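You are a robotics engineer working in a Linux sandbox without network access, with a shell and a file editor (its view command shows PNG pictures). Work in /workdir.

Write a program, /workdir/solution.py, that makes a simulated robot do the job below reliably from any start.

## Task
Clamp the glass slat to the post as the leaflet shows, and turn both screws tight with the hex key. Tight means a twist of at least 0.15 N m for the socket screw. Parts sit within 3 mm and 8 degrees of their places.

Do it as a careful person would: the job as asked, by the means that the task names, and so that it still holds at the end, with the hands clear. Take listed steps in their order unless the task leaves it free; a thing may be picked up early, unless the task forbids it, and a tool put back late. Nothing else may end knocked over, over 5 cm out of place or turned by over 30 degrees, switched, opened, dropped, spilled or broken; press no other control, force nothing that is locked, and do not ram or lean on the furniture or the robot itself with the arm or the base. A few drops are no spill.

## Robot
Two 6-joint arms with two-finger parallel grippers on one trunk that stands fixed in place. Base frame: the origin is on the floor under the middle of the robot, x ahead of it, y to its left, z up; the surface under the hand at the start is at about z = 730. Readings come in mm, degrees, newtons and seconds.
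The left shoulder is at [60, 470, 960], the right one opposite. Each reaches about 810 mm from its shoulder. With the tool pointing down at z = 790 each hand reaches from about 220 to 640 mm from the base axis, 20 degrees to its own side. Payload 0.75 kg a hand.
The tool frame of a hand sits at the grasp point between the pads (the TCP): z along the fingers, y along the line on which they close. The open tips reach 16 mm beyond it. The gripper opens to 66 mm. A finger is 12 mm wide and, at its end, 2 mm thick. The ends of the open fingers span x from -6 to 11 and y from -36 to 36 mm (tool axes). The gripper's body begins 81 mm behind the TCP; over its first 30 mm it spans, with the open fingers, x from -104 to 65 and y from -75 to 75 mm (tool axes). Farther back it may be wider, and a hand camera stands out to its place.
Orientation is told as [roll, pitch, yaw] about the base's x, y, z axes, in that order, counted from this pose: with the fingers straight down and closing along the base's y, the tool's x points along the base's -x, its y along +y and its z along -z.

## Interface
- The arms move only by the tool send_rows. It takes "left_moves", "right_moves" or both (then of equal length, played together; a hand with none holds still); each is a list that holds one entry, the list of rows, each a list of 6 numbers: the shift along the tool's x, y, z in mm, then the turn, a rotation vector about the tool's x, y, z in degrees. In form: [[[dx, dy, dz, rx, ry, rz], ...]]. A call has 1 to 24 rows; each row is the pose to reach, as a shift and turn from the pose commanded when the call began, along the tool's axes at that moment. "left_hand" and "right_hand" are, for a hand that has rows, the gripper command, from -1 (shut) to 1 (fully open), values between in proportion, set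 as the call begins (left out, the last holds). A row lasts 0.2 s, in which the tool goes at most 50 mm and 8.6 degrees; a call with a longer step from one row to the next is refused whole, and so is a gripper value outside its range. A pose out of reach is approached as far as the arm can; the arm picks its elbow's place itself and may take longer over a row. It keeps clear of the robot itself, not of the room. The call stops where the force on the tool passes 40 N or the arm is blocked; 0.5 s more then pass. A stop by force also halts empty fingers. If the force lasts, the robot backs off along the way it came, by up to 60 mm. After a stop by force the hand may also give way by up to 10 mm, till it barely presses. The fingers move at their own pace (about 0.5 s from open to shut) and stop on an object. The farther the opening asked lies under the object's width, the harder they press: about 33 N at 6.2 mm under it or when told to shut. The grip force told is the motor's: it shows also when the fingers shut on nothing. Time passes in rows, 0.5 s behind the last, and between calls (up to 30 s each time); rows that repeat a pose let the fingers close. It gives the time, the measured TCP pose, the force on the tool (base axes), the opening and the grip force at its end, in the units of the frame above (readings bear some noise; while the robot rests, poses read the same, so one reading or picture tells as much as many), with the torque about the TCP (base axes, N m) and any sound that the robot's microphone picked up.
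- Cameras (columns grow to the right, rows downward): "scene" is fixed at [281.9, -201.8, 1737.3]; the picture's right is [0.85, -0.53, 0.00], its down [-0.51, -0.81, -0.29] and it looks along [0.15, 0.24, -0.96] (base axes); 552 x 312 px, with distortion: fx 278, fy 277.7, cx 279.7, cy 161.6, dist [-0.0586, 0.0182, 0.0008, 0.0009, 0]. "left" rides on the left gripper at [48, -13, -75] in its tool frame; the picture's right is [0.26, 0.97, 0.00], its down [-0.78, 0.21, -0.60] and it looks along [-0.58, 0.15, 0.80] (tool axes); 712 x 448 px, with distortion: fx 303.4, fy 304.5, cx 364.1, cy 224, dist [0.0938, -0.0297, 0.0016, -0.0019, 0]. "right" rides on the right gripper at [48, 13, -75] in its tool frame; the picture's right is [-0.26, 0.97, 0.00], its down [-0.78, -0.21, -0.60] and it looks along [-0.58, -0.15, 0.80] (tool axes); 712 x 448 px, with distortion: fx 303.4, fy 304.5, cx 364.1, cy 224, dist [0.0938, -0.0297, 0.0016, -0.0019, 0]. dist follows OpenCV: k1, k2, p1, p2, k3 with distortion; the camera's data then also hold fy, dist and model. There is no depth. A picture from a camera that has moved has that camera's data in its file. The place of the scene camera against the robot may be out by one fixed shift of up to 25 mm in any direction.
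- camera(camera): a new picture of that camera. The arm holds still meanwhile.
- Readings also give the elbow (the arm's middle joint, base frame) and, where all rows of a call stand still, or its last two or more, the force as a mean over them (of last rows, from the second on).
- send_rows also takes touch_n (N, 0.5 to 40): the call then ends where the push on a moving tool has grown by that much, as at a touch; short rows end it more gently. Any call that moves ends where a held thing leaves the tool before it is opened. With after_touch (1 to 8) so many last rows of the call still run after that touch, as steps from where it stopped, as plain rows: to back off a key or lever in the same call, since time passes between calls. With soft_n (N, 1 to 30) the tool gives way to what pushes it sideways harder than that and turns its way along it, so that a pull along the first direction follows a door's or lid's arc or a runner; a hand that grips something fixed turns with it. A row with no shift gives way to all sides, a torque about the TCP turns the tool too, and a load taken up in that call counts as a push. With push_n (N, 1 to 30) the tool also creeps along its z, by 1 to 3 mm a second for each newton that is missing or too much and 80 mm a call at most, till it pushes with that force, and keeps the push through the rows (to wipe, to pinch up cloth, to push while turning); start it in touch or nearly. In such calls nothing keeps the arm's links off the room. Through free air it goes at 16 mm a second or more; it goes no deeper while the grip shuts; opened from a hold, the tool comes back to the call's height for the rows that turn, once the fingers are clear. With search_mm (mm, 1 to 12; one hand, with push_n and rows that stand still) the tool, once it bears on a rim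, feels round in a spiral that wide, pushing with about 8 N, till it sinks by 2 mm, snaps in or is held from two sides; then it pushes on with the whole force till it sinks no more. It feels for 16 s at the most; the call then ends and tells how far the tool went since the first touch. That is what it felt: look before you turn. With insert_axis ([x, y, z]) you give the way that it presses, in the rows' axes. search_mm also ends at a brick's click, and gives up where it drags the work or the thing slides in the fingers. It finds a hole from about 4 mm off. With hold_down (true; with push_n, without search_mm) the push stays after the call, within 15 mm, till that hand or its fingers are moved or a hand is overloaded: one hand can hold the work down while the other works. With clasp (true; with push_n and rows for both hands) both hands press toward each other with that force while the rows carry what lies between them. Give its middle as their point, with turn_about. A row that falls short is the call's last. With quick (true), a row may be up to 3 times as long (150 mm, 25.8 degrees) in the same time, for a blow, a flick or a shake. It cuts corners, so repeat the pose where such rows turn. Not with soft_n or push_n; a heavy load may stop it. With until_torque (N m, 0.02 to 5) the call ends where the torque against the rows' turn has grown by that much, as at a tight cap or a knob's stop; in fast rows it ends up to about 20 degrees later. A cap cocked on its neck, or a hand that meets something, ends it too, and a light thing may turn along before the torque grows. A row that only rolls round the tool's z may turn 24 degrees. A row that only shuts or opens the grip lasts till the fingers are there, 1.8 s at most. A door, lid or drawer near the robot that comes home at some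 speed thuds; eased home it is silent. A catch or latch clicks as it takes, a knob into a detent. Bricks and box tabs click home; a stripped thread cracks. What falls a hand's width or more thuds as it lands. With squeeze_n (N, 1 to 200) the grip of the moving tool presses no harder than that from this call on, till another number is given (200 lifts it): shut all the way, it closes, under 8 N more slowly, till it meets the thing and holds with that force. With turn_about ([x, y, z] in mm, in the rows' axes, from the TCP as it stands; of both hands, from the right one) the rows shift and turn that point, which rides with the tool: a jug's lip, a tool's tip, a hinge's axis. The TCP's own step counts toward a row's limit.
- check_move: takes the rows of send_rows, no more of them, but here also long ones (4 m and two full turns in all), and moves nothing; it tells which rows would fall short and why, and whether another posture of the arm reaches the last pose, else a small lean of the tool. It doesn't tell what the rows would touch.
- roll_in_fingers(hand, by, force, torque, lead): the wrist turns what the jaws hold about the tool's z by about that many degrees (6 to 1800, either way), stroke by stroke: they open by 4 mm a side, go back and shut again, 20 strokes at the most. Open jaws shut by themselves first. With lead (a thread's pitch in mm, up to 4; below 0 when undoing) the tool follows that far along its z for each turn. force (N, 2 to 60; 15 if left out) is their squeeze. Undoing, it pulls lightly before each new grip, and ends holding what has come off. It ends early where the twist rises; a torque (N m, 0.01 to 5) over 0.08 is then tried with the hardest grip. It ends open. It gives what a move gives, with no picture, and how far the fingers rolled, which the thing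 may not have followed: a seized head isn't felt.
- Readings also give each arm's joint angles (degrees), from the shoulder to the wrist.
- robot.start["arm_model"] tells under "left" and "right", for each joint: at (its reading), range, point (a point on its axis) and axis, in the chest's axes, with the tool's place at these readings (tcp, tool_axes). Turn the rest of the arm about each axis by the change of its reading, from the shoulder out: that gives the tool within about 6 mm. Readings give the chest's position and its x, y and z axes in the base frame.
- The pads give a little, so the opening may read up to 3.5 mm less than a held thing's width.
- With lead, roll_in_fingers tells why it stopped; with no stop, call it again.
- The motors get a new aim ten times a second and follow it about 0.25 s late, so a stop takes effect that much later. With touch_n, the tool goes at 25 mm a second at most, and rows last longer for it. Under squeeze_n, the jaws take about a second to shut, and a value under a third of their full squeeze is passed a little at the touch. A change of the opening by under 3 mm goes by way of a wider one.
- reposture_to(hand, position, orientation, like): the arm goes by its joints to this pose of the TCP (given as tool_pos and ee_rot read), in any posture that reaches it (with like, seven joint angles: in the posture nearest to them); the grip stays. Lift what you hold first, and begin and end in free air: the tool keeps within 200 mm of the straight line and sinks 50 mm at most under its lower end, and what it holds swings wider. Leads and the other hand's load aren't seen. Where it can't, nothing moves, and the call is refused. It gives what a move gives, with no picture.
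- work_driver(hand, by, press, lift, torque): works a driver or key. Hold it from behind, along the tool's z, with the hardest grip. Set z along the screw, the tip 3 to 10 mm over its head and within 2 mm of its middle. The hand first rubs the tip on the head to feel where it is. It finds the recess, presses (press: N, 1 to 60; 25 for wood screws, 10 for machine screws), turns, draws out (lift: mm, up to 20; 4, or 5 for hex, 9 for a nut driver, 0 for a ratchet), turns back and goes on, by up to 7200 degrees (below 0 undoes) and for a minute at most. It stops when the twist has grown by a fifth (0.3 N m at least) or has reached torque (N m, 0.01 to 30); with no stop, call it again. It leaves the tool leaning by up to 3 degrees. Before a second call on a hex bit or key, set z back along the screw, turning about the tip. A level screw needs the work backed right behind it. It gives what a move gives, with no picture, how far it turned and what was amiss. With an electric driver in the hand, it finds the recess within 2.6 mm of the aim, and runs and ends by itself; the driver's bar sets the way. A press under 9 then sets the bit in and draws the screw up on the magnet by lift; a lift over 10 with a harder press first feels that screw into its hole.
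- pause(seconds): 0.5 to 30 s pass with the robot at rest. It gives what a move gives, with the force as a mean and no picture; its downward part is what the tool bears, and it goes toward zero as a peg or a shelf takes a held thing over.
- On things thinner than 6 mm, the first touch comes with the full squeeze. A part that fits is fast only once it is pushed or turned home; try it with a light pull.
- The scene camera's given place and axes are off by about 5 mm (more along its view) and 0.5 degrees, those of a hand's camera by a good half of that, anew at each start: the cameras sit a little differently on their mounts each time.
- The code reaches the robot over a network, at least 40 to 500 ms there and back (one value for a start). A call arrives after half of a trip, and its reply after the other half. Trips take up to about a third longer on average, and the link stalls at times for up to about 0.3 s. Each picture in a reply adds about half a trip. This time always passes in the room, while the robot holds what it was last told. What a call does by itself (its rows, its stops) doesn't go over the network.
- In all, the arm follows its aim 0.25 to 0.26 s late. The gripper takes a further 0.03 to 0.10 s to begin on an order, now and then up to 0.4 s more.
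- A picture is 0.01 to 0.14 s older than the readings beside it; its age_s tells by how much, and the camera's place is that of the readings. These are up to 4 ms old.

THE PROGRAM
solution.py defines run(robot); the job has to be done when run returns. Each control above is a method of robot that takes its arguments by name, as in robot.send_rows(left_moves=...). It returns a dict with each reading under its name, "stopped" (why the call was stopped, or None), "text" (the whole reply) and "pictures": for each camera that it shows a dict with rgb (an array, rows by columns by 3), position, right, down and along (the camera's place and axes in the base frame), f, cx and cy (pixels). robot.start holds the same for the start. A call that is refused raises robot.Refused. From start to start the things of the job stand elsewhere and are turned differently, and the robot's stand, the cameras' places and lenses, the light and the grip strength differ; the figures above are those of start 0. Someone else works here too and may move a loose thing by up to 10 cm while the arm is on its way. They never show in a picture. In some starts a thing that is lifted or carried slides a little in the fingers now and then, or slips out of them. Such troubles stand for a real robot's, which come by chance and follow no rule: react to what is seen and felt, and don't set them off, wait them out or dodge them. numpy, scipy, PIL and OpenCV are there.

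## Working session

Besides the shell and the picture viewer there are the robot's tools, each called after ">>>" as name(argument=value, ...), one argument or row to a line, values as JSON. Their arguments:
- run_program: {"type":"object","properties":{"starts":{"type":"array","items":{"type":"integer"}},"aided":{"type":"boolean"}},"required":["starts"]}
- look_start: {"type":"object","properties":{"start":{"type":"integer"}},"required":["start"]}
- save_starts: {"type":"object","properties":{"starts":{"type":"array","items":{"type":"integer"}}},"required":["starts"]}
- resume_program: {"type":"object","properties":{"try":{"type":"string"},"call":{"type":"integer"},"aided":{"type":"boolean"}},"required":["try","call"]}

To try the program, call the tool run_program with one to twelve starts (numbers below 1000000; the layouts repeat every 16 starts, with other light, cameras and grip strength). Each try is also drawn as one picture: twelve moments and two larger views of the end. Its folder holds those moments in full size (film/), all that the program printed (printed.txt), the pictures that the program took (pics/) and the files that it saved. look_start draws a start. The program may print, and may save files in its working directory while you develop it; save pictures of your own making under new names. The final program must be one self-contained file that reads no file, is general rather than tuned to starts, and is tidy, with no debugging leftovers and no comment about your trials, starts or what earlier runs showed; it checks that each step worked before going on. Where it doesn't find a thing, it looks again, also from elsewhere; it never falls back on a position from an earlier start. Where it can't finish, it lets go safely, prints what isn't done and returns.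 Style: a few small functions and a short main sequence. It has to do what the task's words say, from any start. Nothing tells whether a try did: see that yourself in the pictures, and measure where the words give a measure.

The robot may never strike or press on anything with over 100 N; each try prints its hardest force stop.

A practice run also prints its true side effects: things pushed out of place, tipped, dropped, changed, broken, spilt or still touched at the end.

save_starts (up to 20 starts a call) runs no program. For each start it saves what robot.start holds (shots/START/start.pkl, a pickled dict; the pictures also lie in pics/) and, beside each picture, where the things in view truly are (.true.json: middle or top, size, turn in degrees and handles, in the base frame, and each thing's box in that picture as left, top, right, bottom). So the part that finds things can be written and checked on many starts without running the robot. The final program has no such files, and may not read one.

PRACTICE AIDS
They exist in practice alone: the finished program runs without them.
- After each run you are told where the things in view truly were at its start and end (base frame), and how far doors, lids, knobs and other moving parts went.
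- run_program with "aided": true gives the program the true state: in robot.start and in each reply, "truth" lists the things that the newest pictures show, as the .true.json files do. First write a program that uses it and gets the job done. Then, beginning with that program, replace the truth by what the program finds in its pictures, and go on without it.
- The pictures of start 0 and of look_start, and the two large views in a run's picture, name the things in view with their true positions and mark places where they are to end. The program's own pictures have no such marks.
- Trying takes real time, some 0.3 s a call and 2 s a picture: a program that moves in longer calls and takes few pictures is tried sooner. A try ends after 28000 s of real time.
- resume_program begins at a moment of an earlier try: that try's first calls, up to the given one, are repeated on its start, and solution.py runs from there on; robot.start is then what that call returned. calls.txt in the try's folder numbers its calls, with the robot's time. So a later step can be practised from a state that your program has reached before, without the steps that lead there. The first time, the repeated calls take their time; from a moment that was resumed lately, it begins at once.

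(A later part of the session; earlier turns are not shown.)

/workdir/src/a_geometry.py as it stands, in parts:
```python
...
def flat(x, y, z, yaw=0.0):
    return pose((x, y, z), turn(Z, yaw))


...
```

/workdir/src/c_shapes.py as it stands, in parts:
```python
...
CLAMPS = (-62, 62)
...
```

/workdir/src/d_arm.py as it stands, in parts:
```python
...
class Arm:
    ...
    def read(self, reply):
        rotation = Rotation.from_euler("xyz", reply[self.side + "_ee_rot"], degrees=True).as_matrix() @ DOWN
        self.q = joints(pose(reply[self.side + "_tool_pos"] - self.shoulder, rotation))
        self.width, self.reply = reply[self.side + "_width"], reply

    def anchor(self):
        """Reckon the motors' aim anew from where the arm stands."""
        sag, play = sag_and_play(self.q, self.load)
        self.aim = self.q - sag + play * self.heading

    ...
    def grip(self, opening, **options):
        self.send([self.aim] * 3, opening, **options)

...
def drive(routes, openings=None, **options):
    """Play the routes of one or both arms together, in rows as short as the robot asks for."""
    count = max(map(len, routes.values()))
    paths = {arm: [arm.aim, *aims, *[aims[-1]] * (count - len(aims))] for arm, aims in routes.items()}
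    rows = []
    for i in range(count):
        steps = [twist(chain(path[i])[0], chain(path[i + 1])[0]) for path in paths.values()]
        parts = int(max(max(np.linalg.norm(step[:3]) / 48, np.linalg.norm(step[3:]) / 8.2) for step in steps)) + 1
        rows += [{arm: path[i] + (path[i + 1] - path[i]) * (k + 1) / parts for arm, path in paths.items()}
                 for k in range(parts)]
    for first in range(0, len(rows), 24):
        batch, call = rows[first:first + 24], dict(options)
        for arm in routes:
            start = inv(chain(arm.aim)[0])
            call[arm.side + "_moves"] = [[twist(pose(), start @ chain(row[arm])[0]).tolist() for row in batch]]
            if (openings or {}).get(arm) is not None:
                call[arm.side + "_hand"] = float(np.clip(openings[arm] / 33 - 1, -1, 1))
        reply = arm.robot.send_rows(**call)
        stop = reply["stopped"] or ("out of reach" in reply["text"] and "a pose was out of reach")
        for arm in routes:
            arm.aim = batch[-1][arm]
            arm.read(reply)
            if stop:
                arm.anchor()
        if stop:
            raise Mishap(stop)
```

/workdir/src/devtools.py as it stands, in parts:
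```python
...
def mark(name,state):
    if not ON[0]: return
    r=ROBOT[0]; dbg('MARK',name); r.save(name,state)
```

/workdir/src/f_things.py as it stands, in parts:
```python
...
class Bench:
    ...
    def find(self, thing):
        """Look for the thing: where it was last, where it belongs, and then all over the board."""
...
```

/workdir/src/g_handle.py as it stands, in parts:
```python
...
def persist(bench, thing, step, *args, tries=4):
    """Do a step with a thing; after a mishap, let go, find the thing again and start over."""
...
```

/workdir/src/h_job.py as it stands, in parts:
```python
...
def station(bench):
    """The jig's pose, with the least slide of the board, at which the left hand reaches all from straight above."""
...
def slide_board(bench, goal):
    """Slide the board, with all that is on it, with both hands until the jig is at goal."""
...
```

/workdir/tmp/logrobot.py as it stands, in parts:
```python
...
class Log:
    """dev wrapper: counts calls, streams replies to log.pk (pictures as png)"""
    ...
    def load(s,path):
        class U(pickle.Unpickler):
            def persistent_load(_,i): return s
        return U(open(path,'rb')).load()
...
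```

```bash
cd /workdir; cat src/f_things.py
```

```text
from e_bench import *

# ---------------------------------------------------------------- the things on the bench, and finding them


class Thing:
    """haunts: where to look first, from the jig. grips: (point for the fingertips, hand's yaw, width), in the thing's
    frame. period: the turn after which it looks the same (0: round). level: its height over the board as laid out.
    sure: the share of its edges that proves it. weight: in N."""

    def __init__(self, name, shape, colour, haunts=(), grips=(), period=360, level=0.0, sure=0.55, weight=0.0, rest=pose()):
        self.name, self.shape, self.colour, self.haunts, self.grips = name, shape, colour, haunts, grips
        self.period, self.level, self.sure, self.weight, self.rest = period, level, sure, weight, rest
        self.place = None

    def turned(self, T):
        """The poses in which the thing is just as it is at T."""
        return [T @ flat(0, 0, 0, yaw) for yaw in range(0, 360, self.period or 15)]

    def rests(self, level):
        step = int(np.clip(500 / self.shape.radius, 4, 12))
        return [flat(0, 0, level, yaw) @ self.rest for yaw in range(0, self.period or 1, step)]

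    def doubt(self, shift):
        """The spread of its pose, where it lies and is known to within shift."""
        tilt = 1.5 * shift if self.shape is COVER else 0.4
        return spread(shift, shift, min(shift, 1 + tilt), tilt, tilt, min(6, 100 * shift / self.shape.radius))


ACROSS = (90, 270)


def around(point, width, yaws=(0, 180)):
    return [(np.array(point, float), yaw, width) for yaw in yaws]


class Bench:
    def __init__(self, robot):
        self.robot, self.arms = robot, [Arm(robot, "left"), Arm(robot, "right")]
        self.left, self.right = self.arms
        self.home = calibrate(robot, self.arms)
        right = [(-170, -190), (-170, -330), (-170, -40), (-110, -260), (-230, -260), (-190, -110), (-60, -350)]
        left = [(70, 270), (50, 380), (-110, 380), (110, 330), (-40, 300), (120, 220), (-190, 390)]
        self.jig = Thing("jig", JIG, is_orange, [(0, 0)], sure=0.5)
        self.jig.place = self.board = self.home
        self.rack = Thing("rack", RACK, is_wood, [(-196, -266)],
                          [grip for y in range(-50, 51, 25) for grip in around((0, y, 1), 28, ACROSS)], 180)
        self.ridges = [Thing("ridge", RIDGE, is_wood, [(x, 315)], around((0, 0, 0), 8, ACROSS), 180) for x in (-67, 21)]
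        for ridge in self.ridges:
            ridge.place = self.home @ flat(*ridge.haunts[0], 0)
        self.stand = Thing("key's stand", STAND, is_wood, [(-10, -250)], period=90, sure=0.45)
        self.key = Thing("key", KEY, is_yellow, [(-10, -250)], around((0, 0, 89), 18, ACROSS), 180, sure=0.45, weight=0.5)
        self.post = Thing("post", POST, is_grey, [(-165, -10), (-165, -70), (-165, 50)], around((0, 0, 14), 40, ACROSS), weight=7)
        self.glass = Thing("glass", GLASS, is_green, [(-125, 215)], around((0, 0, -1), 58, ACROSS), 360, 12, 0.5, 2.4)
        self.pins = [Thing("pin", PIN, is_yellow, right, around((0, 0, 15), 8, [0]), 0, sure=0.68) for _ in CLAMPS]
        self.screws = [Thing("screw", SCREW, is_dark, right, around((0, 0, 27.5), 13, [0]), 0, sure=0.65) for _ in CLAMPS]
        self.pads = [Thing("pad", PAD, is_dark, [(-160, 315)], around((0, 0, 1), 40, [0]), 180, 8, 0.7) for _ in CLAMPS]
        self.covers = [Thing("cover", COVER, is_grey, left, around((-8, 0, 7), 44), sure=0.5, weight=1,
                             rest=pose((0, 0, 1.7), turn(Y, -7.4))) for _ in CLAMPS]
        self.things = [self.jig, self.rack, *self.ridges, self.stand, self.key, self.post, self.glass,
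                       *self.pins, *self.screws, *self.pads, *self.covers]

    def besides(self, *things):
        return [other for other in self.things if other.place is not None and other not in things]

    def screens(self, thing):
        """What may hide the thing."""
        return [(other.shape, other.place) for other in self.besides(thing, self.glass)]

    def crowd(self, *things):
        """Points on all known things but these."""
        return np.vstack([carry(other.place, other.shape.points) for other in self.besides(*things)])

    # ------------------------------------------------------------ moving clear of things

    def clearance(self, tool, opening, points, load=None):
        """How far the hand, and a load (shape, pose in the hand), stay from the points and from the board."""
        x, y, z = carry(inv(tool), points).T
        back, y = TIP[2] - z, abs(y)
        parts = [(-back, back - 100, -1.2 - 0.36 * back - x, x - 8.5 - 0.2 * back, y - opening / 2 - 2.3 - 0.42 * back),
                 (96 - back, back - 200, -104 - x, x - 65, y - 75), (68 - back, back - 130, 20 - x, x - 76, y - 38)]
        corners = [(-104, 75, -81), (-104, -75, -81), (65, 75, -81), (65, -75, -81), (76, 38, -53), (76, -38, -53)]
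        least = min(min(np.max(part, 0).min() for part in parts), carry(tool, corners)[:, 2].min() - BOARD)
        if load:
            shape, held = load
            inside = abs(carry(inv(tool @ held), points) - shape.middle) - (shape.high - shape.low) / 2
            least = min(least, inside.max(1).min())
        return least

    def travel(self, arm, goal, thing=None, opening=None):
        """Go to goal: up, across at a height that clears everything, and down."""
        other = self.left if arm is self.right else self.right
        if not other.busy and np.linalg.norm(twist(other.tool, parking(other))[:3]) > 60:
            self.travel(other, parking(other))
        start, points = arm.tool, self.crowd(thing)
        load = thing and (thing.shape, inv(start) @ thing.place)
        first, last = arm.q, arm.solve(goal)
        hang = carry(start, TIP)[2] - carry(thing.place, thing.shape.points)[:, 2].min() if thing else 0
        for level in np.arange(BOARD + 50 + hang, 1000, 15):
            a, b = (moved(T, (0, 0, max(0, level - carry(T, TIP)[2]))) for T in (start, goal))
            way = [pose(a[:3, 3] + share * (b - a)[:3, 3], arm.place(first + share * (last - first))[:3, :3])
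                   for share in np.linspace(0, 1, 20)]
            if min(self.clearance(T, 66, points, load) for T in way) > 18:
                break
        arm.move(*[T for T in (a, b) if T[2, 3] > 1 + (start if T is a else goal)[2, 3]], goal,
                 pace=28 - 2 * arm.load if thing else 45, opening=opening)
        if thing:
            thing.place = arm.tool @ load[1]

    # ------------------------------------------------------------ looking

    def behold(self, point, distance, number=0, arms=None):
        """A view of the point from the arm that is nearer; each number gives another side."""
        points = self.crowd()
        for arm in sorted(arms or self.arms, key=lambda arm: np.linalg.norm(point - arm.shoulder)):
            bearing = np.degrees(np.arctan2(*(point - arm.shoulder)[1::-1]))
            for back in range(0, 200, 25):
                stand = vantage(arm, point, distance + back, bearing * 0.6 + (0, 40, -40, 80, -80)[number % 5], 8)
                if stand is not None and self.clearance(stand, 66, points) > 20:
                    self.travel(arm, stand, opening=66)
                    return arm.look()
        return None

    def judge(self, view, thing, guess, doubt, start=None, reaches=(8, 6, 4, 3, 2, 2)):
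        """The thing's pose near guess, and how well the view bears it out."""
        T, share = view.fit(thing.shape, guess, doubt, self.screens(thing), reaches, start)
        skin = view.project(carry(T, thing.shape.skin))
        skin = skin[view.shows(skin)]
        coloured = len(skin) == 0 or view.sample(np.float32(view.tint(thing.colour)), skin).mean() > 0.3
        return T, share * coloured

    def recognise(self, view, thing, middle, reach, level):
        """The best pose for the thing that the view offers near middle, and its merit."""
        tried, best = [], (None, 0.0)
        twins = [other for other in self.besides(thing, self.jig, self.post, *self.ridges) if {other, thing} != {self.key, self.stand}]
        for guess in view.scan(thing.shape, thing.rests(level), middle, reach, view.tint(thing.colour)):
            centre = carry(guess, thing.shape.middle[None])
            if any(other.shape.gap(other.place, centre) < 0 for other in twins) or any(
                    np.linalg.norm(carry(guess, thing.shape.skin) - carry(T, thing.shape.skin), axis=1).max() < 9 for T in tried):
                continue
            tried.append(guess)
            T, merit = self.judge(view, thing, guess, thing.doubt(6), reaches=(9, 7, 5, 4, 3, 2, 2)[2 * (thing.shape.radius < 60):])
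            shown = len(view.edges_of(thing.shape, T)[0]) / max(1, len(view.edges_of(thing.shape, T, through=True)[0]))
            best = max(best, (T, merit * min(1, shown / 0.65)), key=lambda one: one[1])
            if len(tried) == 12:
                break
        return best

    def find(self, thing):
        """Look for the thing: where it was last, where it belongs, and then all over the board."""
        last, thing.place = thing.place, None
        spots = [] if last is None else [carry(last, thing.shape.middle)] * 2
        spots += [carry(self.board, (x, y, 15)) for x, y in list(thing.haunts) * 2]
        spots += [carry(self.board, (x, y, 15)) for x in (-190, 0) for y in (0, -170, 170, -340, 340)]
        for number, spot in enumerate(spots):
            view, level = self.behold(spot, 240 + thing.shape.radius * 0.6, number // max(1, len(thing.haunts))), BOARD + thing.level
            T, merit = self.recognise(view, thing, spot, 150, level) if view else (None, 0)
            dbg("find", thing.name, number, merit, None if T is None else T[:3, 3]); view and snap(view, [] if T is None else [(thing.shape, T)])  #DBG
            if merit > thing.sure - 0.12:
                thing.place, spot = T, carry(T, thing.shape.middle)
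                view = self.behold(spot, 150 + thing.shape.radius, number + 1)
                T, merit = self.recognise(view, thing, T[:3, 3], 0 if thing.period == 0 else 60, T[2, 3] - thing.rest[2, 3]) if view else (None, 0)
                dbg("  close", merit, None if T is None else (T[:3, 3], round(yaw_of(T)), round(tilt_of(T)))); view and snap(view, [] if T is None else [(thing.shape, T)])  #DBG
                thing.place = T if merit > thing.sure else None
                if thing.place is not None:
                    return
        raise Trouble(f"the {thing.name} is not to be found")

    def refit(self, view, thing, shift):
        """Update the pose of a thing that should be within about shift of its place; tell whether it is."""
        doubt = thing.doubt(shift)
        starts = (thing.place, view.sweep(thing.shape, thing.place, self.screens(thing), 6 * shift))
        T, merit = max((self.judge(view, thing, thing.place, doubt, start) for start in starts), key=lambda one: one[1])
        dbg("refit", thing.name, merit, twist(thing.place, T)); snap(view, [(thing.shape, T, self.screens(thing))])  #DBG
        if merit > thing.sure - 0.08:
            thing.place = T
        return merit > thing.sure - 0.08
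```

```bash
cd /workdir; cat src/g_handle.py src/h_job.py src/devtools.py
```

```text
from f_things import *

# ---------------------------------------------------------------- picking up and putting down


def raised(T, height):
    return moved(T, (0, 0, height))


def ease(bench, arm, tool, opening, points):
    """A cost for this pose of the hand: infinite where it is out of reach or runs into something."""
    strain = arm.strain(tool)
    room = bench.clearance(tool, opening, points) if strain < 0 else 0
    return np.inf if room < 1.5 else 0.5 * max(0, strain + 25) + 3 * max(0, 10 - room) + 0.03 * abs(arm.solve(tool)[5])


def plan(bench, arm, thing, goals, grips=None, leans=(0, 8, -8, 16, -16)):
    """The best (tool pose that takes the thing, the one of the goals to set it at, width of the grip), or None."""
    points, options = bench.crowd(thing), []
    for point, yaw, width in grips or thing.grips:
        for lean in leans:
            grip = hand_at(point + (0, 0, 4 * abs(np.sin(np.radians(lean)))), yaw, lean)
            first, last = (min(((ease(bench, arm, T @ grip, min(66, opening), points), T) for T in places), key=lambda one: one[0])
                           for places, opening in ((thing.turned(thing.place), width + 18), (goals, width + 6)))
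            options.append((first[0] + last[0] + abs(lean), first[1], grip, last[1], width))
    best = min(options, key=lambda one: one[0])
    return best[1:] if best[0] < np.inf else None


def home_in(arm, goal, across=1.2, along=1.5, spot=TIP, tries=5, degrees=1.5):
    """Correct until the tool's spot is that near its goal."""
    for _ in range(tries):
        miss = arm.miss(goal, spot)
        if np.hypot(*miss[:2]) < across and abs(miss[2]) < along and np.linalg.norm(miss[3:]) < degrees:
            return True
        arm.shift(0.85 * arm.correction(goal, spot, np.array([across, across, along, *[degrees] * 3]) / 3), 3)
    return False


def reach_for(bench, arm, thing, grip, width):
    """Bring the open fingers down around the thing, following it by sight."""
    opening = min(66, width + 18)
    tall = carry(thing.place, thing.shape.points)[:, 2].max() - carry(thing.place @ grip, TIP)[2]
    bench.travel(arm, raised(thing.place @ grip, tall + 40), opening=opening)
    for shift, height in ((3, tall + 8), (1.2, 1)):
        if not bench.refit(arm.look(), thing, shift):
            raise Mishap(f"the {thing.name} is not where it was")
        if height == 1:
            home_in(arm, raised(thing.place @ grip, tall + 5), min(2.5, (opening - width) / 6), 3)
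        arm.move(raised(thing.place @ grip, height), pace=8 if height > 1 else 4)
    home_in(arm, thing.place @ grip, 1.5, 1.3)
    dbg("reach", thing.name, arm.miss(thing.place @ grip))  #DBG


def close_on(arm, thing, width):
    arm.grip(0, squeeze_n=200)
    dbg("  width", arm.width, width)  #DBG
    if not width - 4.5 < arm.width < width + 2.5:
        raise Mishap(f"the {thing.name} is not in the hand")


def take(bench, arm, thing, grip, width, rise=25):
    """Pick the thing up; give its pose in the hand."""
    reach_for(bench, arm, thing, grip, width)
    close_on(arm, thing, width)
    held, start, arm.load = inv(arm.tool) @ thing.place, arm.tool, thing.weight
    held[1, 3] = inv(grip)[1, 3]
    for _ in range(3):
        arm.move(raised(start, rise), pace=6)
        thing.place = arm.tool @ held
        dbg("  lift", arm.miss(raised(start, rise)))  #DBG
        if arm.miss(raised(start, rise))[2] < 10:
            return held
    raise Mishap(f"the {thing.name} does not come up")


def check_hold(bench, arm, thing, held, width, view, shift=1.5):
    """See how the thing sits in the hand now."""
    thing.place = arm.tool @ held
    doubt = swing(thing.place, carry(arm.tool, TIP), shift, 1.5 * shift)
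    starts = (thing.place, view.sweep(thing.shape, thing.place, reach=20))
    T, merit = view.best_fit(thing.shape, thing.place, doubt, starts)
    dbg("hold", thing.name, merit, arm.width, twist(held, inv(arm.tool) @ T)); snap(view, [(thing.shape, T), (POST, bench.post.place, bench.screens(bench.post))])  #DBG
    if arm.width < width - 4.5:
        raise Mishap(f"the {thing.name} has left the hand")
    if merit > 0.4:
        thing.place = T
    return inv(arm.tool) @ thing.place


def let_go(arm, rise=35, more=8):
    """Take the strain off the arm, open the fingers and draw them off upward."""
    arm.load = 0.0
    arm.heading[1] = 1
    arm.send(arm.route(arm.tool) * 2)
    arm.grip(min(66, arm.width + more))
    arm.move(raised(arm.tool, rise), pace=6)


def bear_down(arm, degrees):
    """Lower the hand by the shoulder alone, which presses without sliding."""
    arm.shift(degrees * SHOULDER, 4)


def wiggle(arm, spot, radius):
    """Sweep the held spot once round a small circle with the wrist, rocking it a little about the vertical."""
    steer = np.linalg.pinv(arm.slopes(arm.q, carry(arm.tool, spot))[[0, 1, 5], 3:])
    angles = np.arange(1, 11) * np.pi / 4
    sweep = np.c_[np.cos(angles), np.sin(angles), 0.3 * np.sin(1.6 * angles)] * radius
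    arm.send([arm.aim + np.r_[0, 0, 0, steer @ one] for one in (*sweep, 0 * Z, 0 * Z)])


def feel_in(arm, tool, spot, mouth):
    """From just over a mouth that high above the tool's goal, press and wiggle; tell whether the thing went in."""
    hover = raised(tool, mouth + 2)
    drift = arm.slopes(arm.q, carry(tool, spot))[:3, 1]
    hover = moved(hover, drift * (1, 1, 0) * 2 / drift[2])
    arm.move(hover, pace=3)
    home_in(arm, hover, 0.6, 1.2, spot, 6, 0.8)
    dbg("  hover", arm.miss(hover, spot))  #DBG
    bear_down(arm, 0.9 + 0.2 * arm.load + 0.12 * -arm.miss(hover, spot)[2])
    for radius in (2.5, 3.5, 4.5, 5.5, 0):
        dbg("  feel", radius, arm.miss(raised(tool, mouth), spot), arm.reply[arm.side + "_force"])  #DBG
        if arm.miss(raised(tool, mouth), spot)[2] > 2.5:
            return True
        if radius:
            wiggle(arm, spot, radius)
    return False


def push_home(arm, tool, spot):
    """Follow the thing straight down to its seat; give the height that is left."""
    for _ in range(4):
        left = -arm.miss(tool, spot)[2]
        arm.send(arm.route(pose(carry(arm.tool, spot) - (0, 0, min(left, 8)), tool[:3, :3]) @ pose(-spot), pace=2))
        bear_down(arm, 0.6)
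        dbg("  home", arm.miss(tool, spot), arm.reply[arm.side + "_force"])  #DBG
        if -arm.miss(tool, spot)[2] < 0.8 or left + arm.miss(tool, spot)[2] < 0.5:
            break
    return -arm.miss(tool, spot)[2]


def seat(bench, arm, thing, held, width, base, where, mouth):
    """Bring the held thing to its place on the base (where, in the base's frame), in through a mouth that high."""
    bench.travel(arm, raised(base.place @ where @ inv(held), mouth + 14), thing)
    for attempt in range(5):
        view = arm.look()
        held = check_hold(bench, arm, thing, held, width, view)
        if not bench.refit(view, base, 1.5) and attempt:
            raise Mishap(f"the {base.name} is not where it was")
        tool, spot = base.place @ where @ inv(held), held[:3, 3]
        if feel_in(arm, tool, spot, mouth) and push_home(arm, tool, spot) < 2.5:
            thing.place = arm.tool @ held
            return held
        arm.anchor()
        arm.move(raised(arm.tool, mouth + 10 + arm.miss(tool)[2]), pace=4)
    raise Mishap(f"the {thing.name} does not go in")


def set_down(bench, arm, thing, held, width, goal, base=None):
    """Stand the held thing at goal, on something flat; with a base, goal is in its frame."""
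    bench.travel(arm, raised((base.place @ goal if base else goal) @ inv(held), 16), thing)
    view = arm.look()
    held = check_hold(bench, arm, thing, held, width, view)
    if base and bench.refit(view, base, 1.5):
        pass
    tool, spot = (base.place @ goal if base else goal) @ inv(held), held[:3, 3]
    arm.move(raised(tool, 2), pace=3)
    home_in(arm, raised(tool, 2), 0.6 if base else 2.5, 1.5, spot, 6)
    dbg("  hover", arm.miss(raised(tool, 2), spot))  #DBG
    push_home(arm, tool, spot)
    thing.place = arm.tool @ held


def persist(bench, thing, step, *args, tries=4):
    """Do a step with a thing; after a mishap, let go, find the thing again and start over."""
    for attempt in range(tries):
        try:
            if thing.place is None or attempt:
                bench.find(thing)
            return step(bench, thing, *args)
        except Mishap as mishap:
            dbg("MISHAP", mishap)  #DBG
            reason = mishap
            for arm in bench.arms:
                if arm.reply[arm.side + "_grasp_force"] > 3:
                    raise Trouble("dev: holding")
    raise Trouble(str(reason))
from g_handle import *

# ---------------------------------------------------------------- sliding the board


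def station(bench):
    """The jig's pose, with the least slide of the board, at which the left hand reaches all from straight above."""
    for y in range(250, 420, 5):
        goal = flat(502, y, BOARD)
        if bench.left.strain(hand_at(carry(goal @ inv(bench.board), bench.stand.place[:3, 3]) + (0, 0, 138), 0)) < -2:
            return goal
    raise Trouble("there is no place for the board within reach")


def hold_board(bench, arm, holds, motion):
    """Close the hand on the handiest of these fixed parts of the board."""
    options = [(np.inf,)]
    for hold in holds:
        points = bench.crowd(hold)
        for point, yaw, width in hold.grips:
            for lean in (0, 10, 20):
                grip = hand_at(point, yaw, lean)
                if arm.strain(motion @ hold.place @ grip) < -5:
                    options.append((ease(bench, arm, hold.place @ grip, width + 18, points) + lean, hold, grip, width))
    cost, *best = min(options, key=lambda one: one[0])
    if cost == np.inf:
        raise Trouble(f"the {arm.side} hand finds no hold on the board")
    hold, grip, width = best
    reach_for(bench, arm, hold, grip, width)
    bear_down(arm, 1.0)
    close_on(arm, hold, width)
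    arm.busy = True


def slide_board(bench, goal):
    """Slide the board, with all that is on it, with both hands until the jig is at goal."""
    motion = goal @ inv(bench.jig.place)
    hold_board(bench, bench.left, bench.ridges, motion)
    hold_board(bench, bench.right, [bench.rack], motion)
    starts, lead = {arm: arm.tool for arm in bench.arms}, {arm: np.zeros(3) for arm in bench.arms}
    for _ in range(6):
        drive({arm: [aim + SHOULDER for aim in arm.route(moved(motion @ starts[arm], lead[arm]), pace=8)] for arm in bench.arms})
        misses = {arm: arm.miss(motion @ starts[arm])[:3] * (1, 1, 0) for arm in bench.arms}
        dbg("slide", *misses.values(), [arm.width for arm in bench.arms])  #DBG
        if max(map(np.linalg.norm, misses.values())) < 2:
            break
        lead = {arm: lead[arm] + 0.8 * misses[arm] for arm in bench.arms}
    for arm in bench.arms:
        let_go(arm, 70, 14)
        arm.busy = False
    bench.board = motion @ bench.board
    for thing in bench.besides():
        thing.place = motion @ thing.place
    for number in (0, 1):
        bench.refit(bench.behold(bench.jig.place[:3, 3], 280, number, [bench.left]), bench.jig, 3)


# ---------------------------------------------------------------- the steps of the leaflet

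def fit_part(bench, thing, base, where, mouth):
    """Take the thing and seat it on the base."""
    arm = bench.left
    way = plan(bench, arm, thing, thing.turned(base.place @ where))
    if way is None:
        raise Trouble(f"no grip serves to fit the {thing.name}")
    thing.place, grip, goal, width = way
    where = inv(base.place) @ goal
    held = take(bench, arm, thing, grip, width)
    if mouth:
        seat(bench, arm, thing, held, width, base, where, mouth)
    else:
        set_down(bench, arm, thing, held, width, where, base)
    let_go(arm)
    view = arm.look()
    if not (bench.refit(view, thing, 1.5) and bench.refit(view, base, 1.5)):
        dbg("NOT SEEN")
    dbg("fitted", thing.name, twist(base.place @ where, thing.place))  #DBG
import numpy as np,cv2,pickle,os
np.set_printoptions(suppress=True,precision=1,linewidth=220)
ON=[False]; ROBOT=[None]; N=[0]
def dbg(*a):
    if not ON[0]: return
    r=ROBOT[0]
    with open('dbg.txt','a') as f: print(f'[{r.calls}]' if r else '',*[round(float(x),2) if isinstance(x,(float,np.floating)) else x for x in a],file=f)
def snap(v,items,name=''):
    if not ON[0]: return
    from dev import draw
    r=ROBOT[0]; n=r.calls if r else N[0]; N[0]+=1
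    cv2.imwrite(f'v{n:04d}.jpg',draw(v,items,2,gamma=.6)[...,::-1],[1,80])
def mark(name,state):
    if not ON[0]: return
    r=ROBOT[0]; dbg('MARK',name); r.save(name,state)
```

```bash
cd /workdir; cat tmp/lg.py tmp/logrobot.py; ls runs | tail -8; tail -15 runs/021_start0/dbg.txt; tail -8 runs/021_start0/calls.txt; cat tmp/exp_slide.py
```

```text
import sys,glob; sys.path[:0]=['/workdir/tmp','/workdir/src']
from logrobot import readlog
import numpy as np
np.set_printoptions(suppress=True,precision=1,linewidth=220)
# lg.py RUN start lo hi side [truthname]
d=glob.glob('/workdir/runs/%03d_start%s'%(int(sys.argv[1]),sys.argv[2]))[0]; lo,hi=int(sys.argv[3]),int(sys.argv[4]); s=sys.argv[5]; names=sys.argv[6:]
for n,name,k,o in readlog(d+'/log.pk'):
    if lo<=n<=hi:
        tr=[(t['name'],np.round(t['centre'],1).tolist(),round(t.get('yaw',0),1),round(t.get('tilt',0),1)) for t in (o.get('truth') or []) if any(m in t['name'] for m in names)]
        if name=='camera': print(n,'cam',*tr); continue
        m=k.get(s+'_moves'); last=np.array(m[0][-1]) if m else None
        print(n,name if name!='send_rows' else len(m[0]) if m else '-',last,'|',np.array(o[s+'_tool_pos']),np.array(o[s+'_ee_rot']),'F',np.array(o[s+'_force']),'w',o[s+'_width'],(o['stopped'] or '')[:30])
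import pickle,cv2,numpy as np,io,os,devtools
class Log:
    """dev wrapper: counts calls, streams replies to log.pk (pictures as png)"""
    def __init__(s,robot,first=0):
        s._r=robot; s.start=robot.start; s.Refused=robot.Refused; s.calls=first; s.f=open('log.pk','wb'); s.truth={}; s.put('start',{},robot.start)
        devtools.ON[0]=True; devtools.ROBOT[0]=s
    def put(s,name,k,o):
        o=dict(o)
        if o.get('pictures'): o['pictures']={c:{**p,'rgb':cv2.imencode('.jpg',np.ascontiguousarray(p['rgb']),[1,97,cv2.IMWRITE_JPEG_SAMPLING_FACTOR,cv2.IMWRITE_JPEG_SAMPLING_FACTOR_444])[1]} for c,p in o['pictures'].items()}
        pickle.dump((s.calls,name,k,o),s.f); s.f.flush()
    def __getattr__(s,name):
        if name.startswith('__'): raise AttributeError(name)
        f=getattr(s._r,name)
        def call(**k):
            o=f(**k); s.calls+=1; s.put(name,k,o); s.last=o
            if name=='send_rows' and o['stopped'] or name not in('send_rows','camera'): devtools.dbg('  !',name,o['stopped'],'|',' '.join(l for l in o['text'].split('\n') if not l.startswith(('left_','right_','chest','time','truth')))[:400])
            return o
        return call
    def save(s,name,state):
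        class P(pickle.Pickler):
            def persistent_id(_,o): return 'robot' if o is s else None
        P(open(f'state_{s.calls:04d}_{name}.pkl','wb')).dump(state)
    def load(s,path):
        class U(pickle.Unpickler):
            def persistent_load(_,i): return s
        return U(open(path,'rb')).load()
def readlog(path):
    f=open(path,'rb')
    while True:
        try: n,name,k,o=pickle.load(f)
        except EOFError: return
        for p in (o.get('pictures') or {}).values(): p['rgb']=cv2.imdecode(p['rgb'],1)
        yield n,name,k,o
015_start6
016_start12
017_start12
018_start12
019_start12
020_start0
021_start0
021_start2
[83]   close 0.76 (array([411.11, 408.94, 741.1 ]), 46, 7)
[85] find cover 0 0.27 [583.81 145.91 743.51]
[87] find cover 1 0.26 [596.8  418.62 742.52]
[89] find cover 2 0.6 [478.49 364.07 742.21]
[91]   close 0.54 (array([478.56, 363.63, 742.24]), -130, 7)
[91] MARK found
[91] station [502. 345. 742.]
[93] refit ridge 0.64 [ 4.12  0.06  0.05 -0.01 -0.   -0.02]
[95] refit ridge 0.6 [-0.13  0.17 -0.03 -0.04 -0.02 -0.33]
[99] reach ridge [ 0.26 -0.8  -0.4  -0.15  0.07 -0.  ]
[101]   width 7.8 8
[103] refit rack 0.82 [ 0.29  0.37 -0.02 -0.01  0.03 -0.02]
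[105] refit rack 0.81 [ 0.25 -0.1  -0.34 -0.01  0.06 -0.09]
[109] reach rack [ 0.26  1.43  0.94  0.   -0.1  -0.02]
[111]   ! send_rows stopped in row 1 (right hand): the force on the tool passed its limit at 40 N (the readings are from after the stop); the commanded pose is now the measured one | right joints allow a turn about the tool's z of: [230.0, -110.0] stops so far: 1, the hardest at 40 N stopped in row 1 (right hand): the force on the tool passed its limit at 40 N (the readings are from after the stop); the commanded pose is now the measured one
104 190.2 s send_rows
105 190.3 s camera
106 191.7 s send_rows
107 193.1 s send_rows
108 194.3 s send_rows
109 195.5 s send_rows
110 196.9 s send_rows
111 197.7 s send_rows
import sys,time; sys.path[:0]=['/workdir/tmp','/workdir/src']
from h_job import *
from logrobot import Log
def hold_board(bench, arm, holds, motion):
    options = []
    for hold in holds:
        points = bench.crowd(hold)
        for point, yaw, width in hold.grips:
            for lean in (0, 10, 20):
                tool = hold.place @ hand_at(point, yaw, lean)
                if arm.strain(motion @ tool) < 0:
                    options.append((ease(bench, arm, tool, width + 18, points) + lean + 0.03*abs(arm.solve(motion@tool)[5]), hold, tool, width))
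    cost, hold, tool, width = min(options, key=lambda one: one[0])
    dbg(arm.side,cost,tool[:3,3],arm.solve(tool),arm.solve(motion@tool))
    grip=inv(hold.place)@tool
    bench.travel(arm, raised(tool, 60), opening=width+18)
    for shift,h in ((3,15),(1.2,3)):
        bench.refit(arm.look(),hold,shift); arm.move(raised(hold.place@grip,h),pace=8)
    home_in(arm,raised(hold.place@grip,2),2,2)
    arm.shift(1.2*SHOULDER); dbg('pressed',arm.miss(hold.place@grip),arm.reply[arm.side+'_force'])
    arm.grip(0,squeeze_n=200); dbg('width',arm.width,arm.miss(hold.place@grip)); arm.busy=True
def run(robot):
    robot=Log(robot,167); b=robot.load('/workdir/runs/015_start12/state_0167_found.pkl')
    for a in b.arms: a.load=0; a.busy=False
    b.rack.grips=[g for y in (-50,-25,0,25,50) for g in around((0,y,1),28,(90,270))]
    ridges=[Thing('ridge',RIDGE,is_wood,[(x,315)],around((0,0,0),8,(90,270)),180) for x in (-67,21)]
    for r in ridges: r.place=b.home@flat(*r.haunts[0],0)
    goal=flat(450,290,BOARD); M=goal@inv(b.home)
    hold_board(b,b.left,ridges,M); hold_board(b,b.right,[b.rack],M)
    T0={a:a.tool for a in b.arms}
    def slide(goals,extra=None):
        drive({a:[aim+1.0*SHOULDER for aim in a.route(goals[a],pace=8)] for a in b.arms})
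        for a in b.arms: dbg(a.side,'miss',a.miss(goals[a]),'w',a.width,'F',a.reply[a.side+'_force'],'lag',a.aim-a.q)
    for share in (.1,.3,.6,1):
        B=between(b.home,goal,share)@inv(b.home); slide({a:B@T0[a] for a in b.arms})
        b.left.look()
    b.right.look()
    for share in (.5,0):
        B=between(b.home,goal,share)@inv(b.home); slide({a:B@T0[a] for a in b.arms})
    b.left.look(); b.right.look()
```

View /workdir/start0/pics/000_scene.png

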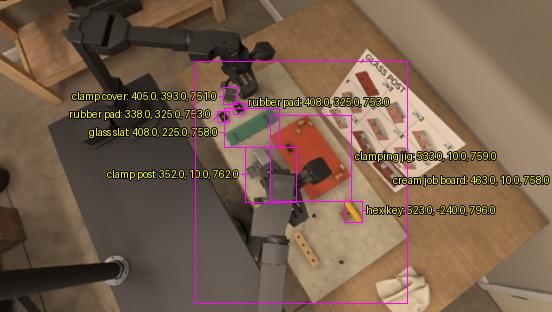

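```bash
cd /workdir; python tmp/lg.py 21 0 92 111 left; echo; python tmp/lg.py 21 0 101 111 right; cat runs/021_start0/dbg.txt | head -70; cat runs/019_start12/dbg.txt
```

```text
92 22 [ 10.7 -65.7  48.9  11.9   0.8 161.1] | [555.  322.1 800.9] [  1.5  -2.  -90.4] F [-3.8  0.8  2. ] w 26.0 
93 cam
94 4 [ 0.8  5.9 29.  -0.5  0.3  0.4] | [560.  321.9 771.6] [  1.6  -1.9 -90.9] F [-8.7  0.9  2. ] w 26.0 
95 cam
96 3 [ 0.5 -2.3  4.7  0.4  0.2  0.2] | [561.7 322.6 768.1] [  1.9  -1.6 -91. ] F [-5.4  2.4  1.7] w 26.0 
97 3 [-0.6 -6.5  2.4  1.  -0.1 -0. ] | [558.2 322.2 765.2] [  1.3  -1.8 -91. ] F [ 1.3 -1.2  1.8] w 26.0 
98 2 [ 1.1  0.2 10.1 -0.3  0.2  0. ] | [556.  323.7 757.9] [  1.4  -1.6 -91. ] F [-0.1  0.1  6. ] w 25.7 
99 3 [-3.3  7.4 -3.7 -1.2 -0.5  0. ] | [558.6 322.9 758.3] [  1.6  -1.6 -91. ] F [-8.7  1.7  3.2] w 26.2 
100 4 [ 1.3 -3.9  8.9  1.   0.3 -0. ] | [559.9 322.5 758.1] [  1.8  -1.6 -91.1] F [-15.1   4.9  15.5] w 27.2 
101 3 [0. 0. 0. 0. 0. 0.] | [559.4 322.  757.9] [  1.6  -1.7 -90.8] F [-14.2   4.5  16.4] w 7.8 
102 - None | [559.4 322.  757.9] [  1.5  -1.7 -90.8] F [-12.2   3.8  15.9] w 7.8 
103 cam
104 - None | [559.5 322.  757.9] [  1.5  -1.7 -90.8] F [-11.7   4.1  16.4] w 7.8 
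105 cam
106 - None | [559.5 322.  757.9] [  1.5  -1.7 -90.8] F [-11.8   3.2  16.9] w 7.8 
107 - None | [559.5 322.  757.9] [  1.5  -1.7 -90.8] F [-12.2   4.   16.9] w 7.8 
108 - None | [559.6 322.  757.9] [  1.5  -1.7 -90.8] F [-11.7   3.7  16.4] w 7.8 
109 - None | [559.6 322.  757.9] [  1.5  -1.7 -90.8] F [-11.1   4.5  16.9] w 7.8 
110 - None | [559.6 321.8 757.9] [  1.5  -1.7 -90.8] F [-10.4   2.1  14.1] w 7.7 
111 - None | [559.6 321.8 758.2] [  1.5  -1.7 -90.8] F [-2.   0.4  5.3] w 7.7 stopped in row 1 (right hand):

101 - None | [ 331.2 -480.9 1010.2] [-0.3 -0.1 20.8] F [ 0.6  0.  -0.4] w 66.1 
102 16 [-77.8 186.1 200.8  -1.5   0.3 -70.8] | [ 341.  -286.   812.9] [ 1.1 -0.1 91.2] F [-5.  -3.   1.7] w 46.1 
103 cam
104 5 [ 3.6  8.6 39.  -0.7  1.3  0.4] | [ 336.  -285.3  776.6] [ 1.   0.9 91.2] F [ 2.7 -0.1  3.4] w 46.1 
105 cam
106 3 [-2.9 -8.7 -0.8  0.9 -0.7  0.3] | [ 338.5 -284.3  775.5] [ 0.8  0.7 90.9] F [-4.6 -2.9  1.5] w 46.1 
107 4 [-0.8 -2.3 13.9 -0.2 -0.4 -0. ] | [ 341.  -283.3  762.6] [ 1.   0.4 91.1] F [-4.9 -2.9  3.3] w 46.1 
108 3 [ 4.3  6.4  5.  -0.8  0.6  0. ] | [ 340.8 -284.4  759.6] [ 0.9  0.3 91.2] F [1.2 2.7 3.4] w 46.1 
109 3 [ 0.2  2.1  0.2 -0.2  0.1  0.1] | [ 339.  -286.1  758.3] [ 1.1  0.5 91.1] F [-0.6 -0.5  2.4] w 46.1 
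110 4 [ 2.   3.1  6.3 -0.9  0.6  0. ] | [ 338.9 -286.3  758.1] [ 1.2  0.5 91.1] F [-2.6 -3.  14.1] w 45.9 
111 3 [0. 0. 0. 0. 0. 0.] | [ 339.3 -286.4  758. ] [ 1.2  0.5 91.2] F [-1.8  0.3  8.6] w 27.7 stopped in row 1 (right hand):
[4] left 0.79 [-15.2 -18.6   2.   -2.2   0.2  -1.8]
[6] left 0.81 [-0.4  1.5 -0.4  0.1 -0.2 -0.1]
[8] left 0.75 [-0.  -0.6  1.4 -0.1 -0.2  0. ]
[10] left 0.76 [ 0.8 -0.4  0.6 -0.2 -0.   0.2]
[12] left 0.8 [-0.1  0.3  0.4  0.1 -0.1  0.1]
[14] left 0.78 [-0.7  0.3  0.4  0.   0.1 -0.2]
[17] right 0.85 [  0.2 -10.5  -2.7  -1.2   0.9   0.5]
[19] right 0.85 [ 0.4 -0.6 -0.1  0.1 -0.4  0.1]
[21] right 0.79 [-0.2 -0.3  0.  -0.1 -0.   0. ]
[23] right 0.79 [-0.5 -0.5 -0.5  0.   0.2 -0. ]
[25] right 0.85 [-0.1 -0.3  0.1 -0.   0.  -0. ]
[27] right 0.8 [-0.6  0.   0.4  0.  -0.   0.1]
[28] MARK cal
[30] find key's stand 0 0.63 [ 524.7 -235.4  741.9]
[32]   close 0.64 (array([ 524.04, -235.38,  741.29]), 0, 0)
[34] find key 0 0.75 [ 519.87 -234.36  743.09]
[36]   close 0.71 (array([ 520.51, -236.75,  743.16]), 0, 0)
[38] find rack 0 0.85 [ 339.42 -256.98  742.8 ]
[40]   close 0.86 (array([ 339.09, -257.04,  743.41]), 0, 0)
[43] find post 0 0.63 [381.2   12.21 740.49]
[45]   close 0.6 (array([380.01,  13.41, 740.97]), 1, 1)
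[48] find pin 0 0.9 [ 374.03 -189.81  741.8 ]
[50]   close 0.87 (array([ 373.77, -190.18,  741.58]), 0, 0)
[52] find pin 0 0.74 [ 298.4  -211.48  741.98]
[54]   close 0.81 (array([ 298.91, -210.74,  741.99]), 0, 0)
[56] find screw 0 0.9 [ 420.89 -179.3   741.82]
[58]   close 0.82 (array([ 420.49, -179.15,  741.64]), 0, 0)
[60] find screw 0 0.65 [ 408.58 -350.58  741.63]
[62]   close 0.78 (array([ 414.12, -354.56,  741.6 ]), 0, 0)
[65] find glass 0 0.66 [403.94 228.1  753.76]
[67]   close 0.64 (array([403.94, 228.88, 753.09]), 91, 0)
[69] find pad 0 0.85 [403.73 328.93 748.85]
[71]   close 0.76 (array([403.77, 329.3 , 746.98]), 0, 0)
[73] find pad 0 0.67 [333.1  328.19 749.09]
[75]   close 0.77 (array([333.95, 328.42, 747.62]), 0, 0)
[77] find cover 0 0.29 [618.1  144.18 744.38]
[79] find cover 1 0.25 [596.9  418.83 742.52]
[81] find cover 2 0.6 [478.11 364.36 742.09]
[83]   close 0.76 (array([411.11, 408.94, 741.1 ]), 46, 7)
[85] find cover 0 0.27 [583.81 145.91 743.51]
[87] find cover 1 0.26 [596.8  418.62 742.52]
[89] find cover 2 0.6 [478.49 364.07 742.21]
[91]   close 0.54 (array([478.56, 363.63, 742.24]), -130, 7)
[91] MARK found
[91] station [502. 345. 742.]
[93] refit ridge 0.64 [ 4.12  0.06  0.05 -0.01 -0.   -0.02]
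[95] refit ridge 0.6 [-0.13  0.17 -0.03 -0.04 -0.02 -0.33]
[99] reach ridge [ 0.26 -0.8  -0.4  -0.15  0.07 -0.  ]
[101]   width 7.8 8
[103] refit rack 0.82 [ 0.29  0.37 -0.02 -0.01  0.03 -0.02]
[105] refit rack 0.81 [ 0.25 -0.1  -0.34 -0.01  0.06 -0.09]
[109] reach rack [ 0.26  1.43  0.94  0.   -0.1  -0.02]
[111]   ! send_rows stopped in row 1 (right hand): the force on the tool passed its limit at 40 N (the readings are from after the stop); the commanded pose is now the measured one | right joints allow a turn about the tool's z of: [230.0, -110.0] stops so far: 1, the hardest at 40 N stopped in row 1 (right hand): the force on the tool passed its limit at 40 N (the readings are from after the stop); the commanded pose is now the measured one
[167] left 5.3 [527.1 210.4 757.2] [-29.3  51.2  68.1   3.9  64.4  62.9] [ 22.3  25.4 121.2   3.9  37.1 113.7]
[169] refit ridge 0.7 [ 3.1  0.7  0.8 -0.   0.   0.2]
[171] refit ridge 0.63 [-0.06  0.82  0.52 -0.06  0.01 -0.42]
[174] pressed [-0.56  0.23 -0.7   0.15 -0.25 -0.17] [-8.6, 4.9, 11.3]
[175] width 7.8 [-0.74  0.62 -0.68  0.06 -0.15 -0.17]
[175] right 2.5 [ 389.27 -366.64  760.07] [ 17.49  24.57 121.59   3.55  33.72 -67.12] [ 68.99  50.04  69.16   3.51  60.72 -16.29]
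[177] refit rack 0.85 [ 0.19 -1.13  0.04  0.07  0.02  0.13]
[179] refit rack 0.8 [-0.72  1.19 -0.26  0.15  0.02  0.09]
[181] pressed [ 1.71 -0.51  0.87  0.33 -0.18  0.27] [-0.1, 1.1, 12.3]
[182] width 27.8 [ 0.19 -0.57  0.8   0.16  0.04  0.17]
[183] left miss [-0.96 14.03  0.16  0.6   0.9  -0.15] w 7.8 F [15.5, -14.9, -3.8] lag [ 1.49 -2.23  1.26  0.32  0.29  1.61]
[183] right miss [-5.42 14.46 -0.42  0.93 -0.05 -0.32] w 27.8 F [-3.1, -19.2, 19.3] lag [ 2.21  0.81 -0.27  1.48 -0.63  1.32]
[185] left miss [-2.25 13.79 -0.53  0.73  0.78 -0.21] w 7.8 F [11.1, -10.8, -4.4] lag [ 1.53 -1.74  1.08  0.79  0.21  1.4 ]
[185] right miss [-7.31 14.56 -0.79  1.08  0.18 -0.62] w 27.8 F [-2.2, -21.0, 20.5] lag [ 2.14  1.04 -0.99  1.86 -0.18  1.45]
[187] left miss [-4.37 13.6  -1.42  0.6   1.07 -0.32] w 7.8 F [14.3, -11.5, -1.0] lag [ 1.86 -1.    0.58  1.01  0.49  1.59]
[187] right miss [-11.69  14.38  -1.05   1.43   0.14  -0.71] w 27.8 F [-3.1, -24.7, 21.8] lag [ 2.14  0.97 -0.93  1.63 -0.8   1.86]
[189] left miss [-12.01  32.21  -1.78   0.42   0.81  -0.29] w 7.8 F [6.0, -15.6, -1.1] lag [ 5.35  0.13 -0.64  1.36  0.71  4.72]
[189] right miss [-21.37  33.21  -0.75   1.76   0.63  -0.73] w 27.8 F [-0.5, -23.8, 15.9] lag [ 3.23  3.9  -7.28  1.73  2.16  3.2 ]
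[192] left miss [-2.19  6.83 -0.99 -0.98 -0.89 -0.57] w 7.8 F [-15.5, 11.4, 18.6] lag [ 1.15  0.03  1.06 -1.   -1.79  2.54]
[192] right miss [-6.97  8.26 -0.88 -1.49  0.35 -0.7 ] w 27.8 F [5.7, 21.1, -0.2] lag [ 1.79 -0.28 -1.33 -1.1   1.73  3.44]
[194] left miss [-2.06  8.09  0.39 -1.5  -1.13 -0.55] w 7.8 F [-20.1, 15.3, 14.8] lag [ 0.76 -1.94  4.35 -0.93 -3.99  1.6 ]
[194] right miss [-7.59 10.48 -0.48 -0.7   0.38 -0.69] w 27.8 F [-2.4, 14.5, -4.6] lag [ 2.2  -0.9   0.67 -1.24  0.13  3.74]
```

```bash
cd /workdir; cat > tmp/cov.py <<'E'
import json,glob,numpy as np
for s in range(16):
    seen={}
    for f in glob.glob(f'shots/{s}/**/*.true.json',recursive=True):
        t=json.load(open(f)); t=t if isinstance(t,list) else t.get('things',t)
        for o in t:
            seen[(o['name'],tuple(np.round(o.get('centre',o.get('middle',[0,0,0])))))]=o
    j=[k[1] for k in seen if 'jig' in k[0]]
    print(s,j,[(k[1],round(o.get('yaw',0)),round(o.get('tilt',0))) for k,o in seen.items() if 'cover' in k[0]])
E
python tmp/cov.py | sed 's/np.float64//g'; cat tmp/layouts.py | head -40
```

```text
0 [((533.0), (10.0), (759.0))] [(((495.0), (374.0), (751.0)), 139, 7), (((405.0), (393.0), (751.0)), -45, 7)]
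1 [((533.0), (-40.0), (759.0))] [(((504.0), (357.0), (751.0)), 106, 7), (((615.0), (308.0), (751.0)), 69, 7)]
2 [((533.0), (-40.0), (759.0))] [(((506.0), (292.0), (751.0)), -131, 7), (((625.0), (215.0), (751.0)), 171, 7)]
3 [((583.0), (10.0), (759.0))] [(((724.0), (283.0), (746.0)), -84, 11), (((566.0), (403.0), (751.0)), 119, 7)]
4 [((583.0), (-90.0), (759.0))] [(((522.0), (218.0), (752.0)), -99, 0), (((659.0), (297.0), (751.0)), 52, 7)]
5 [((583.0), (10.0), (759.0))] [(((627.0), (222.0), (751.0)), -153, 7), (((628.0), (391.0), (751.0)), -78, 7)]
6 [((583.0), (60.0), (759.0))] [(((392.0), (458.0), (751.0)), 131, 7), (((678.0), (451.0), (751.0)), -3, 7)]
7 [((533.0), (-40.0), (759.0))] [(((632.0), (197.0), (751.0)), 116, 7), (((396.0), (358.0), (751.0)), -168, 7)]
8 [((583.0), (10.0), (759.0))] [(((658.0), (323.0), (751.0)), 136, 7), (((663.0), (229.0), (751.0)), 54, 7)]
9 [((583.0), (-40.0), (759.0))] [(((600.0), (342.0), (751.0)), -112, 7), (((730.0), (238.0), (746.0)), 62, 19)]
10 [((533.0), (-40.0), (759.0))] [(((532.0), (372.0), (751.0)), 39, 7), (((582.0), (215.0), (751.0)), 57, 7)]
11 [((583.0), (-90.0), (759.0))] [(((700.0), (221.0), (751.0)), 120, 7), (((660.0), (107.0), (751.0)), -169, 7)]
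12 [((583.0), (-90.0), (759.0))] [(((716.0), (206.0), (749.0)), 80, 30), (((685.0), (304.0), (751.0)), 63, 7)]
13 [((583.0), (-40.0), (759.0))] [(((676.0), (247.0), (751.0)), 161, 7), (((691.0), (350.0), (751.0)), 81, 8)]
14 [((583.0), (10.0), (759.0))] [(((655.0), (256.0), (751.0)), 12, 7), (((647.0), (350.0), (751.0)), 57, 7)]
15 [((533.0), (-140.0), (759.0))] [(((567.0), (84.0), (751.0)), 115, 7), (((595.0), (240.0), (751.0)), 158, 7)]
import sys,glob,json; sys.path[:0]=['/workdir/tmp','/workdir/src']
from c_shapes import *
def truth(s):
    out={}
    for f in sorted(glob.glob(f'/workdir/shots/{s}/pics/*.true.json')):
        d=json.load(open(f)); L=d if isinstance(d,list) else d.get('things',d)
        for t in L:
            c=t.get('centre') or t.get('middle')
            out[(t['name'],round(c[0]),round(c[1]))]=t
    return list(out.values())
if __name__=='__main__':
    W=np.full((4*330,4*400,3),255,np.uint8)
    for s in range(16):
        T=truth(s); im=np.full((330,400,3),255,np.uint8); k=.36
        P=lambda p:(int(200-(p[1]+20)*k),int(325-(p[0]-0)*k*1.0))
        j=[t for t in T if 'jig' in t['name']][0]['centre']
        def rect(M,lo,hi,col,th=1): cv2.polylines(im,[np.int32([P(carry(M,(x,y,0))) for x,y in ((lo[0],lo[1]),(hi[0],lo[1]),(hi[0],hi[1]),(lo[0],hi[1]))])],True,col,th)
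        J=flat(j[0],j[1],0); rect(J,(-270,-430),(130,430),(180,180,180)); rect(J,(-85,-145),(85,145),(0,100,255),2); rect(J,(-210,-331),(-182,-201),(0,150,150)); rect(J,(-28,-268),(8,-232),(0,150,150)); rect(J,(-230,186),(-20,244),(0,180,0))
        for sg in (1,-1):
            for r,c in ((500,(255,150,150)),(590,(200,200,255))): cv2.circle(im,P((60,470*sg)),int(r*k),c)
        for t in T:
            c=t['centre']; n=t['name']
            if 'post' in n and 'clamp' in n:
                M=flat(c[0],c[1],0,t['yaw']+90)@flat(29,0,0); rect(M,(-20,-115),(20,115),(0,0,0),2); rect(M,(-78,40),(-20,84),(0,0,0)); rect(M,(-78,-84),(-20,-40),(0,0,0))
                m=M[:2,3]; print(s,'jig',j[:2],'tube',m.round(),'yaw',round(wrap(t['yaw']+90)),'lever R',round(np.hypot(m[0]-60,m[1]+470)),'L',round(np.hypot(m[0]-60,m[1]-470)))
            if 'pin' in n: cv2.circle(im,P(c),3,(0,190,220),-1)
            if 'screw' in n: cv2.circle(im,P(c),3,(0,0,0),-1)
            if 'cover' in n: rect(flat(c[0],c[1],0,t['yaw']+90),(-28,-22),(28,22),(90,90,90))
            if 'pad' in n: rect(flat(c[0],c[1],0,t['yaw']+90),(-15,-20),(15,20),(0,0,0))
        cv2.putText(im,str(s),(5,20),0,.7,(0,0,255),2); W[s//4*330:s//4*330+330,s%4*400:s%4*400+400]=im
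    cv2.imwrite('/workdir/tmp/a.png',np.vstack([W[i*330:i*330+270] for i in range(4)]))
```

```bash
cd /workdir; python - <<'E'
import re
p='src/d_arm.py'; s=open(p).read()
s=s.replace('''        for arm in routes:
            arm.aim = batch[-1][arm]
            arm.read(reply)
            if stop:
                arm.anchor()
''','''        for arm in (arm, arm.other):
            arm.aim = batch[-1].get(arm, arm.aim)
            if arm in routes or stop:
                arm.read(reply)
            if stop:
                arm.anchor()
''')
open(p,'w').write(s)
p='src/f_things.py'; s=open(p).read()
s=s.replace('''        self.left, self.right = self.arms
''','''        self.left, self.right = self.right.other, self.left.other = self.arms
''').replace('''        self.left, self.right = self.right.other, self.left.other = self.arms
''','''        self.left, self.right = self.arms
        self.left.other, self.right.other = self.right, self.left
''').replace('''        other = self.left if arm is self.right else self.right
''','''        other = arm.other
''')
open(p,'w').write(s)
p='src/g_handle.py'; s=open(p).read()
s=s.replace('''    arm.grip(0, squeeze_n=200)
    dbg("  width"''','''    arm.grip(0, squeeze_n=12)
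    arm.grip(0, squeeze_n=200)
    dbg("  width"''')
open(p,'w').write(s)
E
cat > tmp/steps.py <<'E'
import sys,time,glob,traceback; sys.path[:0]=['/workdir/tmp','/workdir/src']
from h_job import *
from logrobot import Log
def steps(b):
    def found():
        for t in (b.stand,b.key,b.rack,b.post,*b.pins,*b.screws,b.glass,*b.pads,*b.covers): b.find(t)
    def slid(): goal=station(b); dbg('station',goal[:3,3]); slide_board(b,goal)
    def post(): persist(b,b.post,fit_part,b.jig,flat(45,0,18),11)
    def pins():
        for pin,y in zip(b.pins,CLAMPS): persist(b,pin,fit_part,b.post,flat(-62,y,0),10)
    def pads():
        for t,y in zip(b.pads,CLAMPS): persist(b,t,fit_part,b.post,flat(-62,y,10),15)
    def glass(): persist(b,b.glass,fit_part,b.post,flat(-76.5,0,16),9)
    def covers():
        for t,y in zip(b.covers,CLAMPS): persist(b,t,fit_part,b.post,flat(-33,y,20),0)
    def screws():
        for t,y in zip(b.screws,CLAMPS): persist(b,t,fit_part,b.post,flat(-33,y,20),20)
    return [found,slid,post,pins,pads,glass,covers,screws]
def go(robot,state=None,until=None,steps=steps):
    try:
        if state:
            path=glob.glob('/workdir/runs/'+state+'.pkl')[0]; n,done=path[:-4].split('_')[-2:]
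            robot=Log(robot,int(n)); b=robot.load(path); b.left.other,b.right.other=b.right,b.left
        else: robot=Log(robot); b=Bench(robot); mark('cal',b); done='cal'
        todo=steps(b); names=['cal']+[f.__name__ for f in todo]
        for f in todo[names.index(done):]:
            f(); mark(f.__name__,b)
            if f.__name__==until: break
    except Exception: dbg('CRASH',traceback.format_exc()[-900:])
    dbg('cpu',time.process_time())
E
cat > solution.py <<'E'
import sys; sys.path[:0]=['/workdir/tmp']
from steps import *
def run(robot): go(robot,'021_start0/state_0091_found')
E
```

```text
(no output)
```

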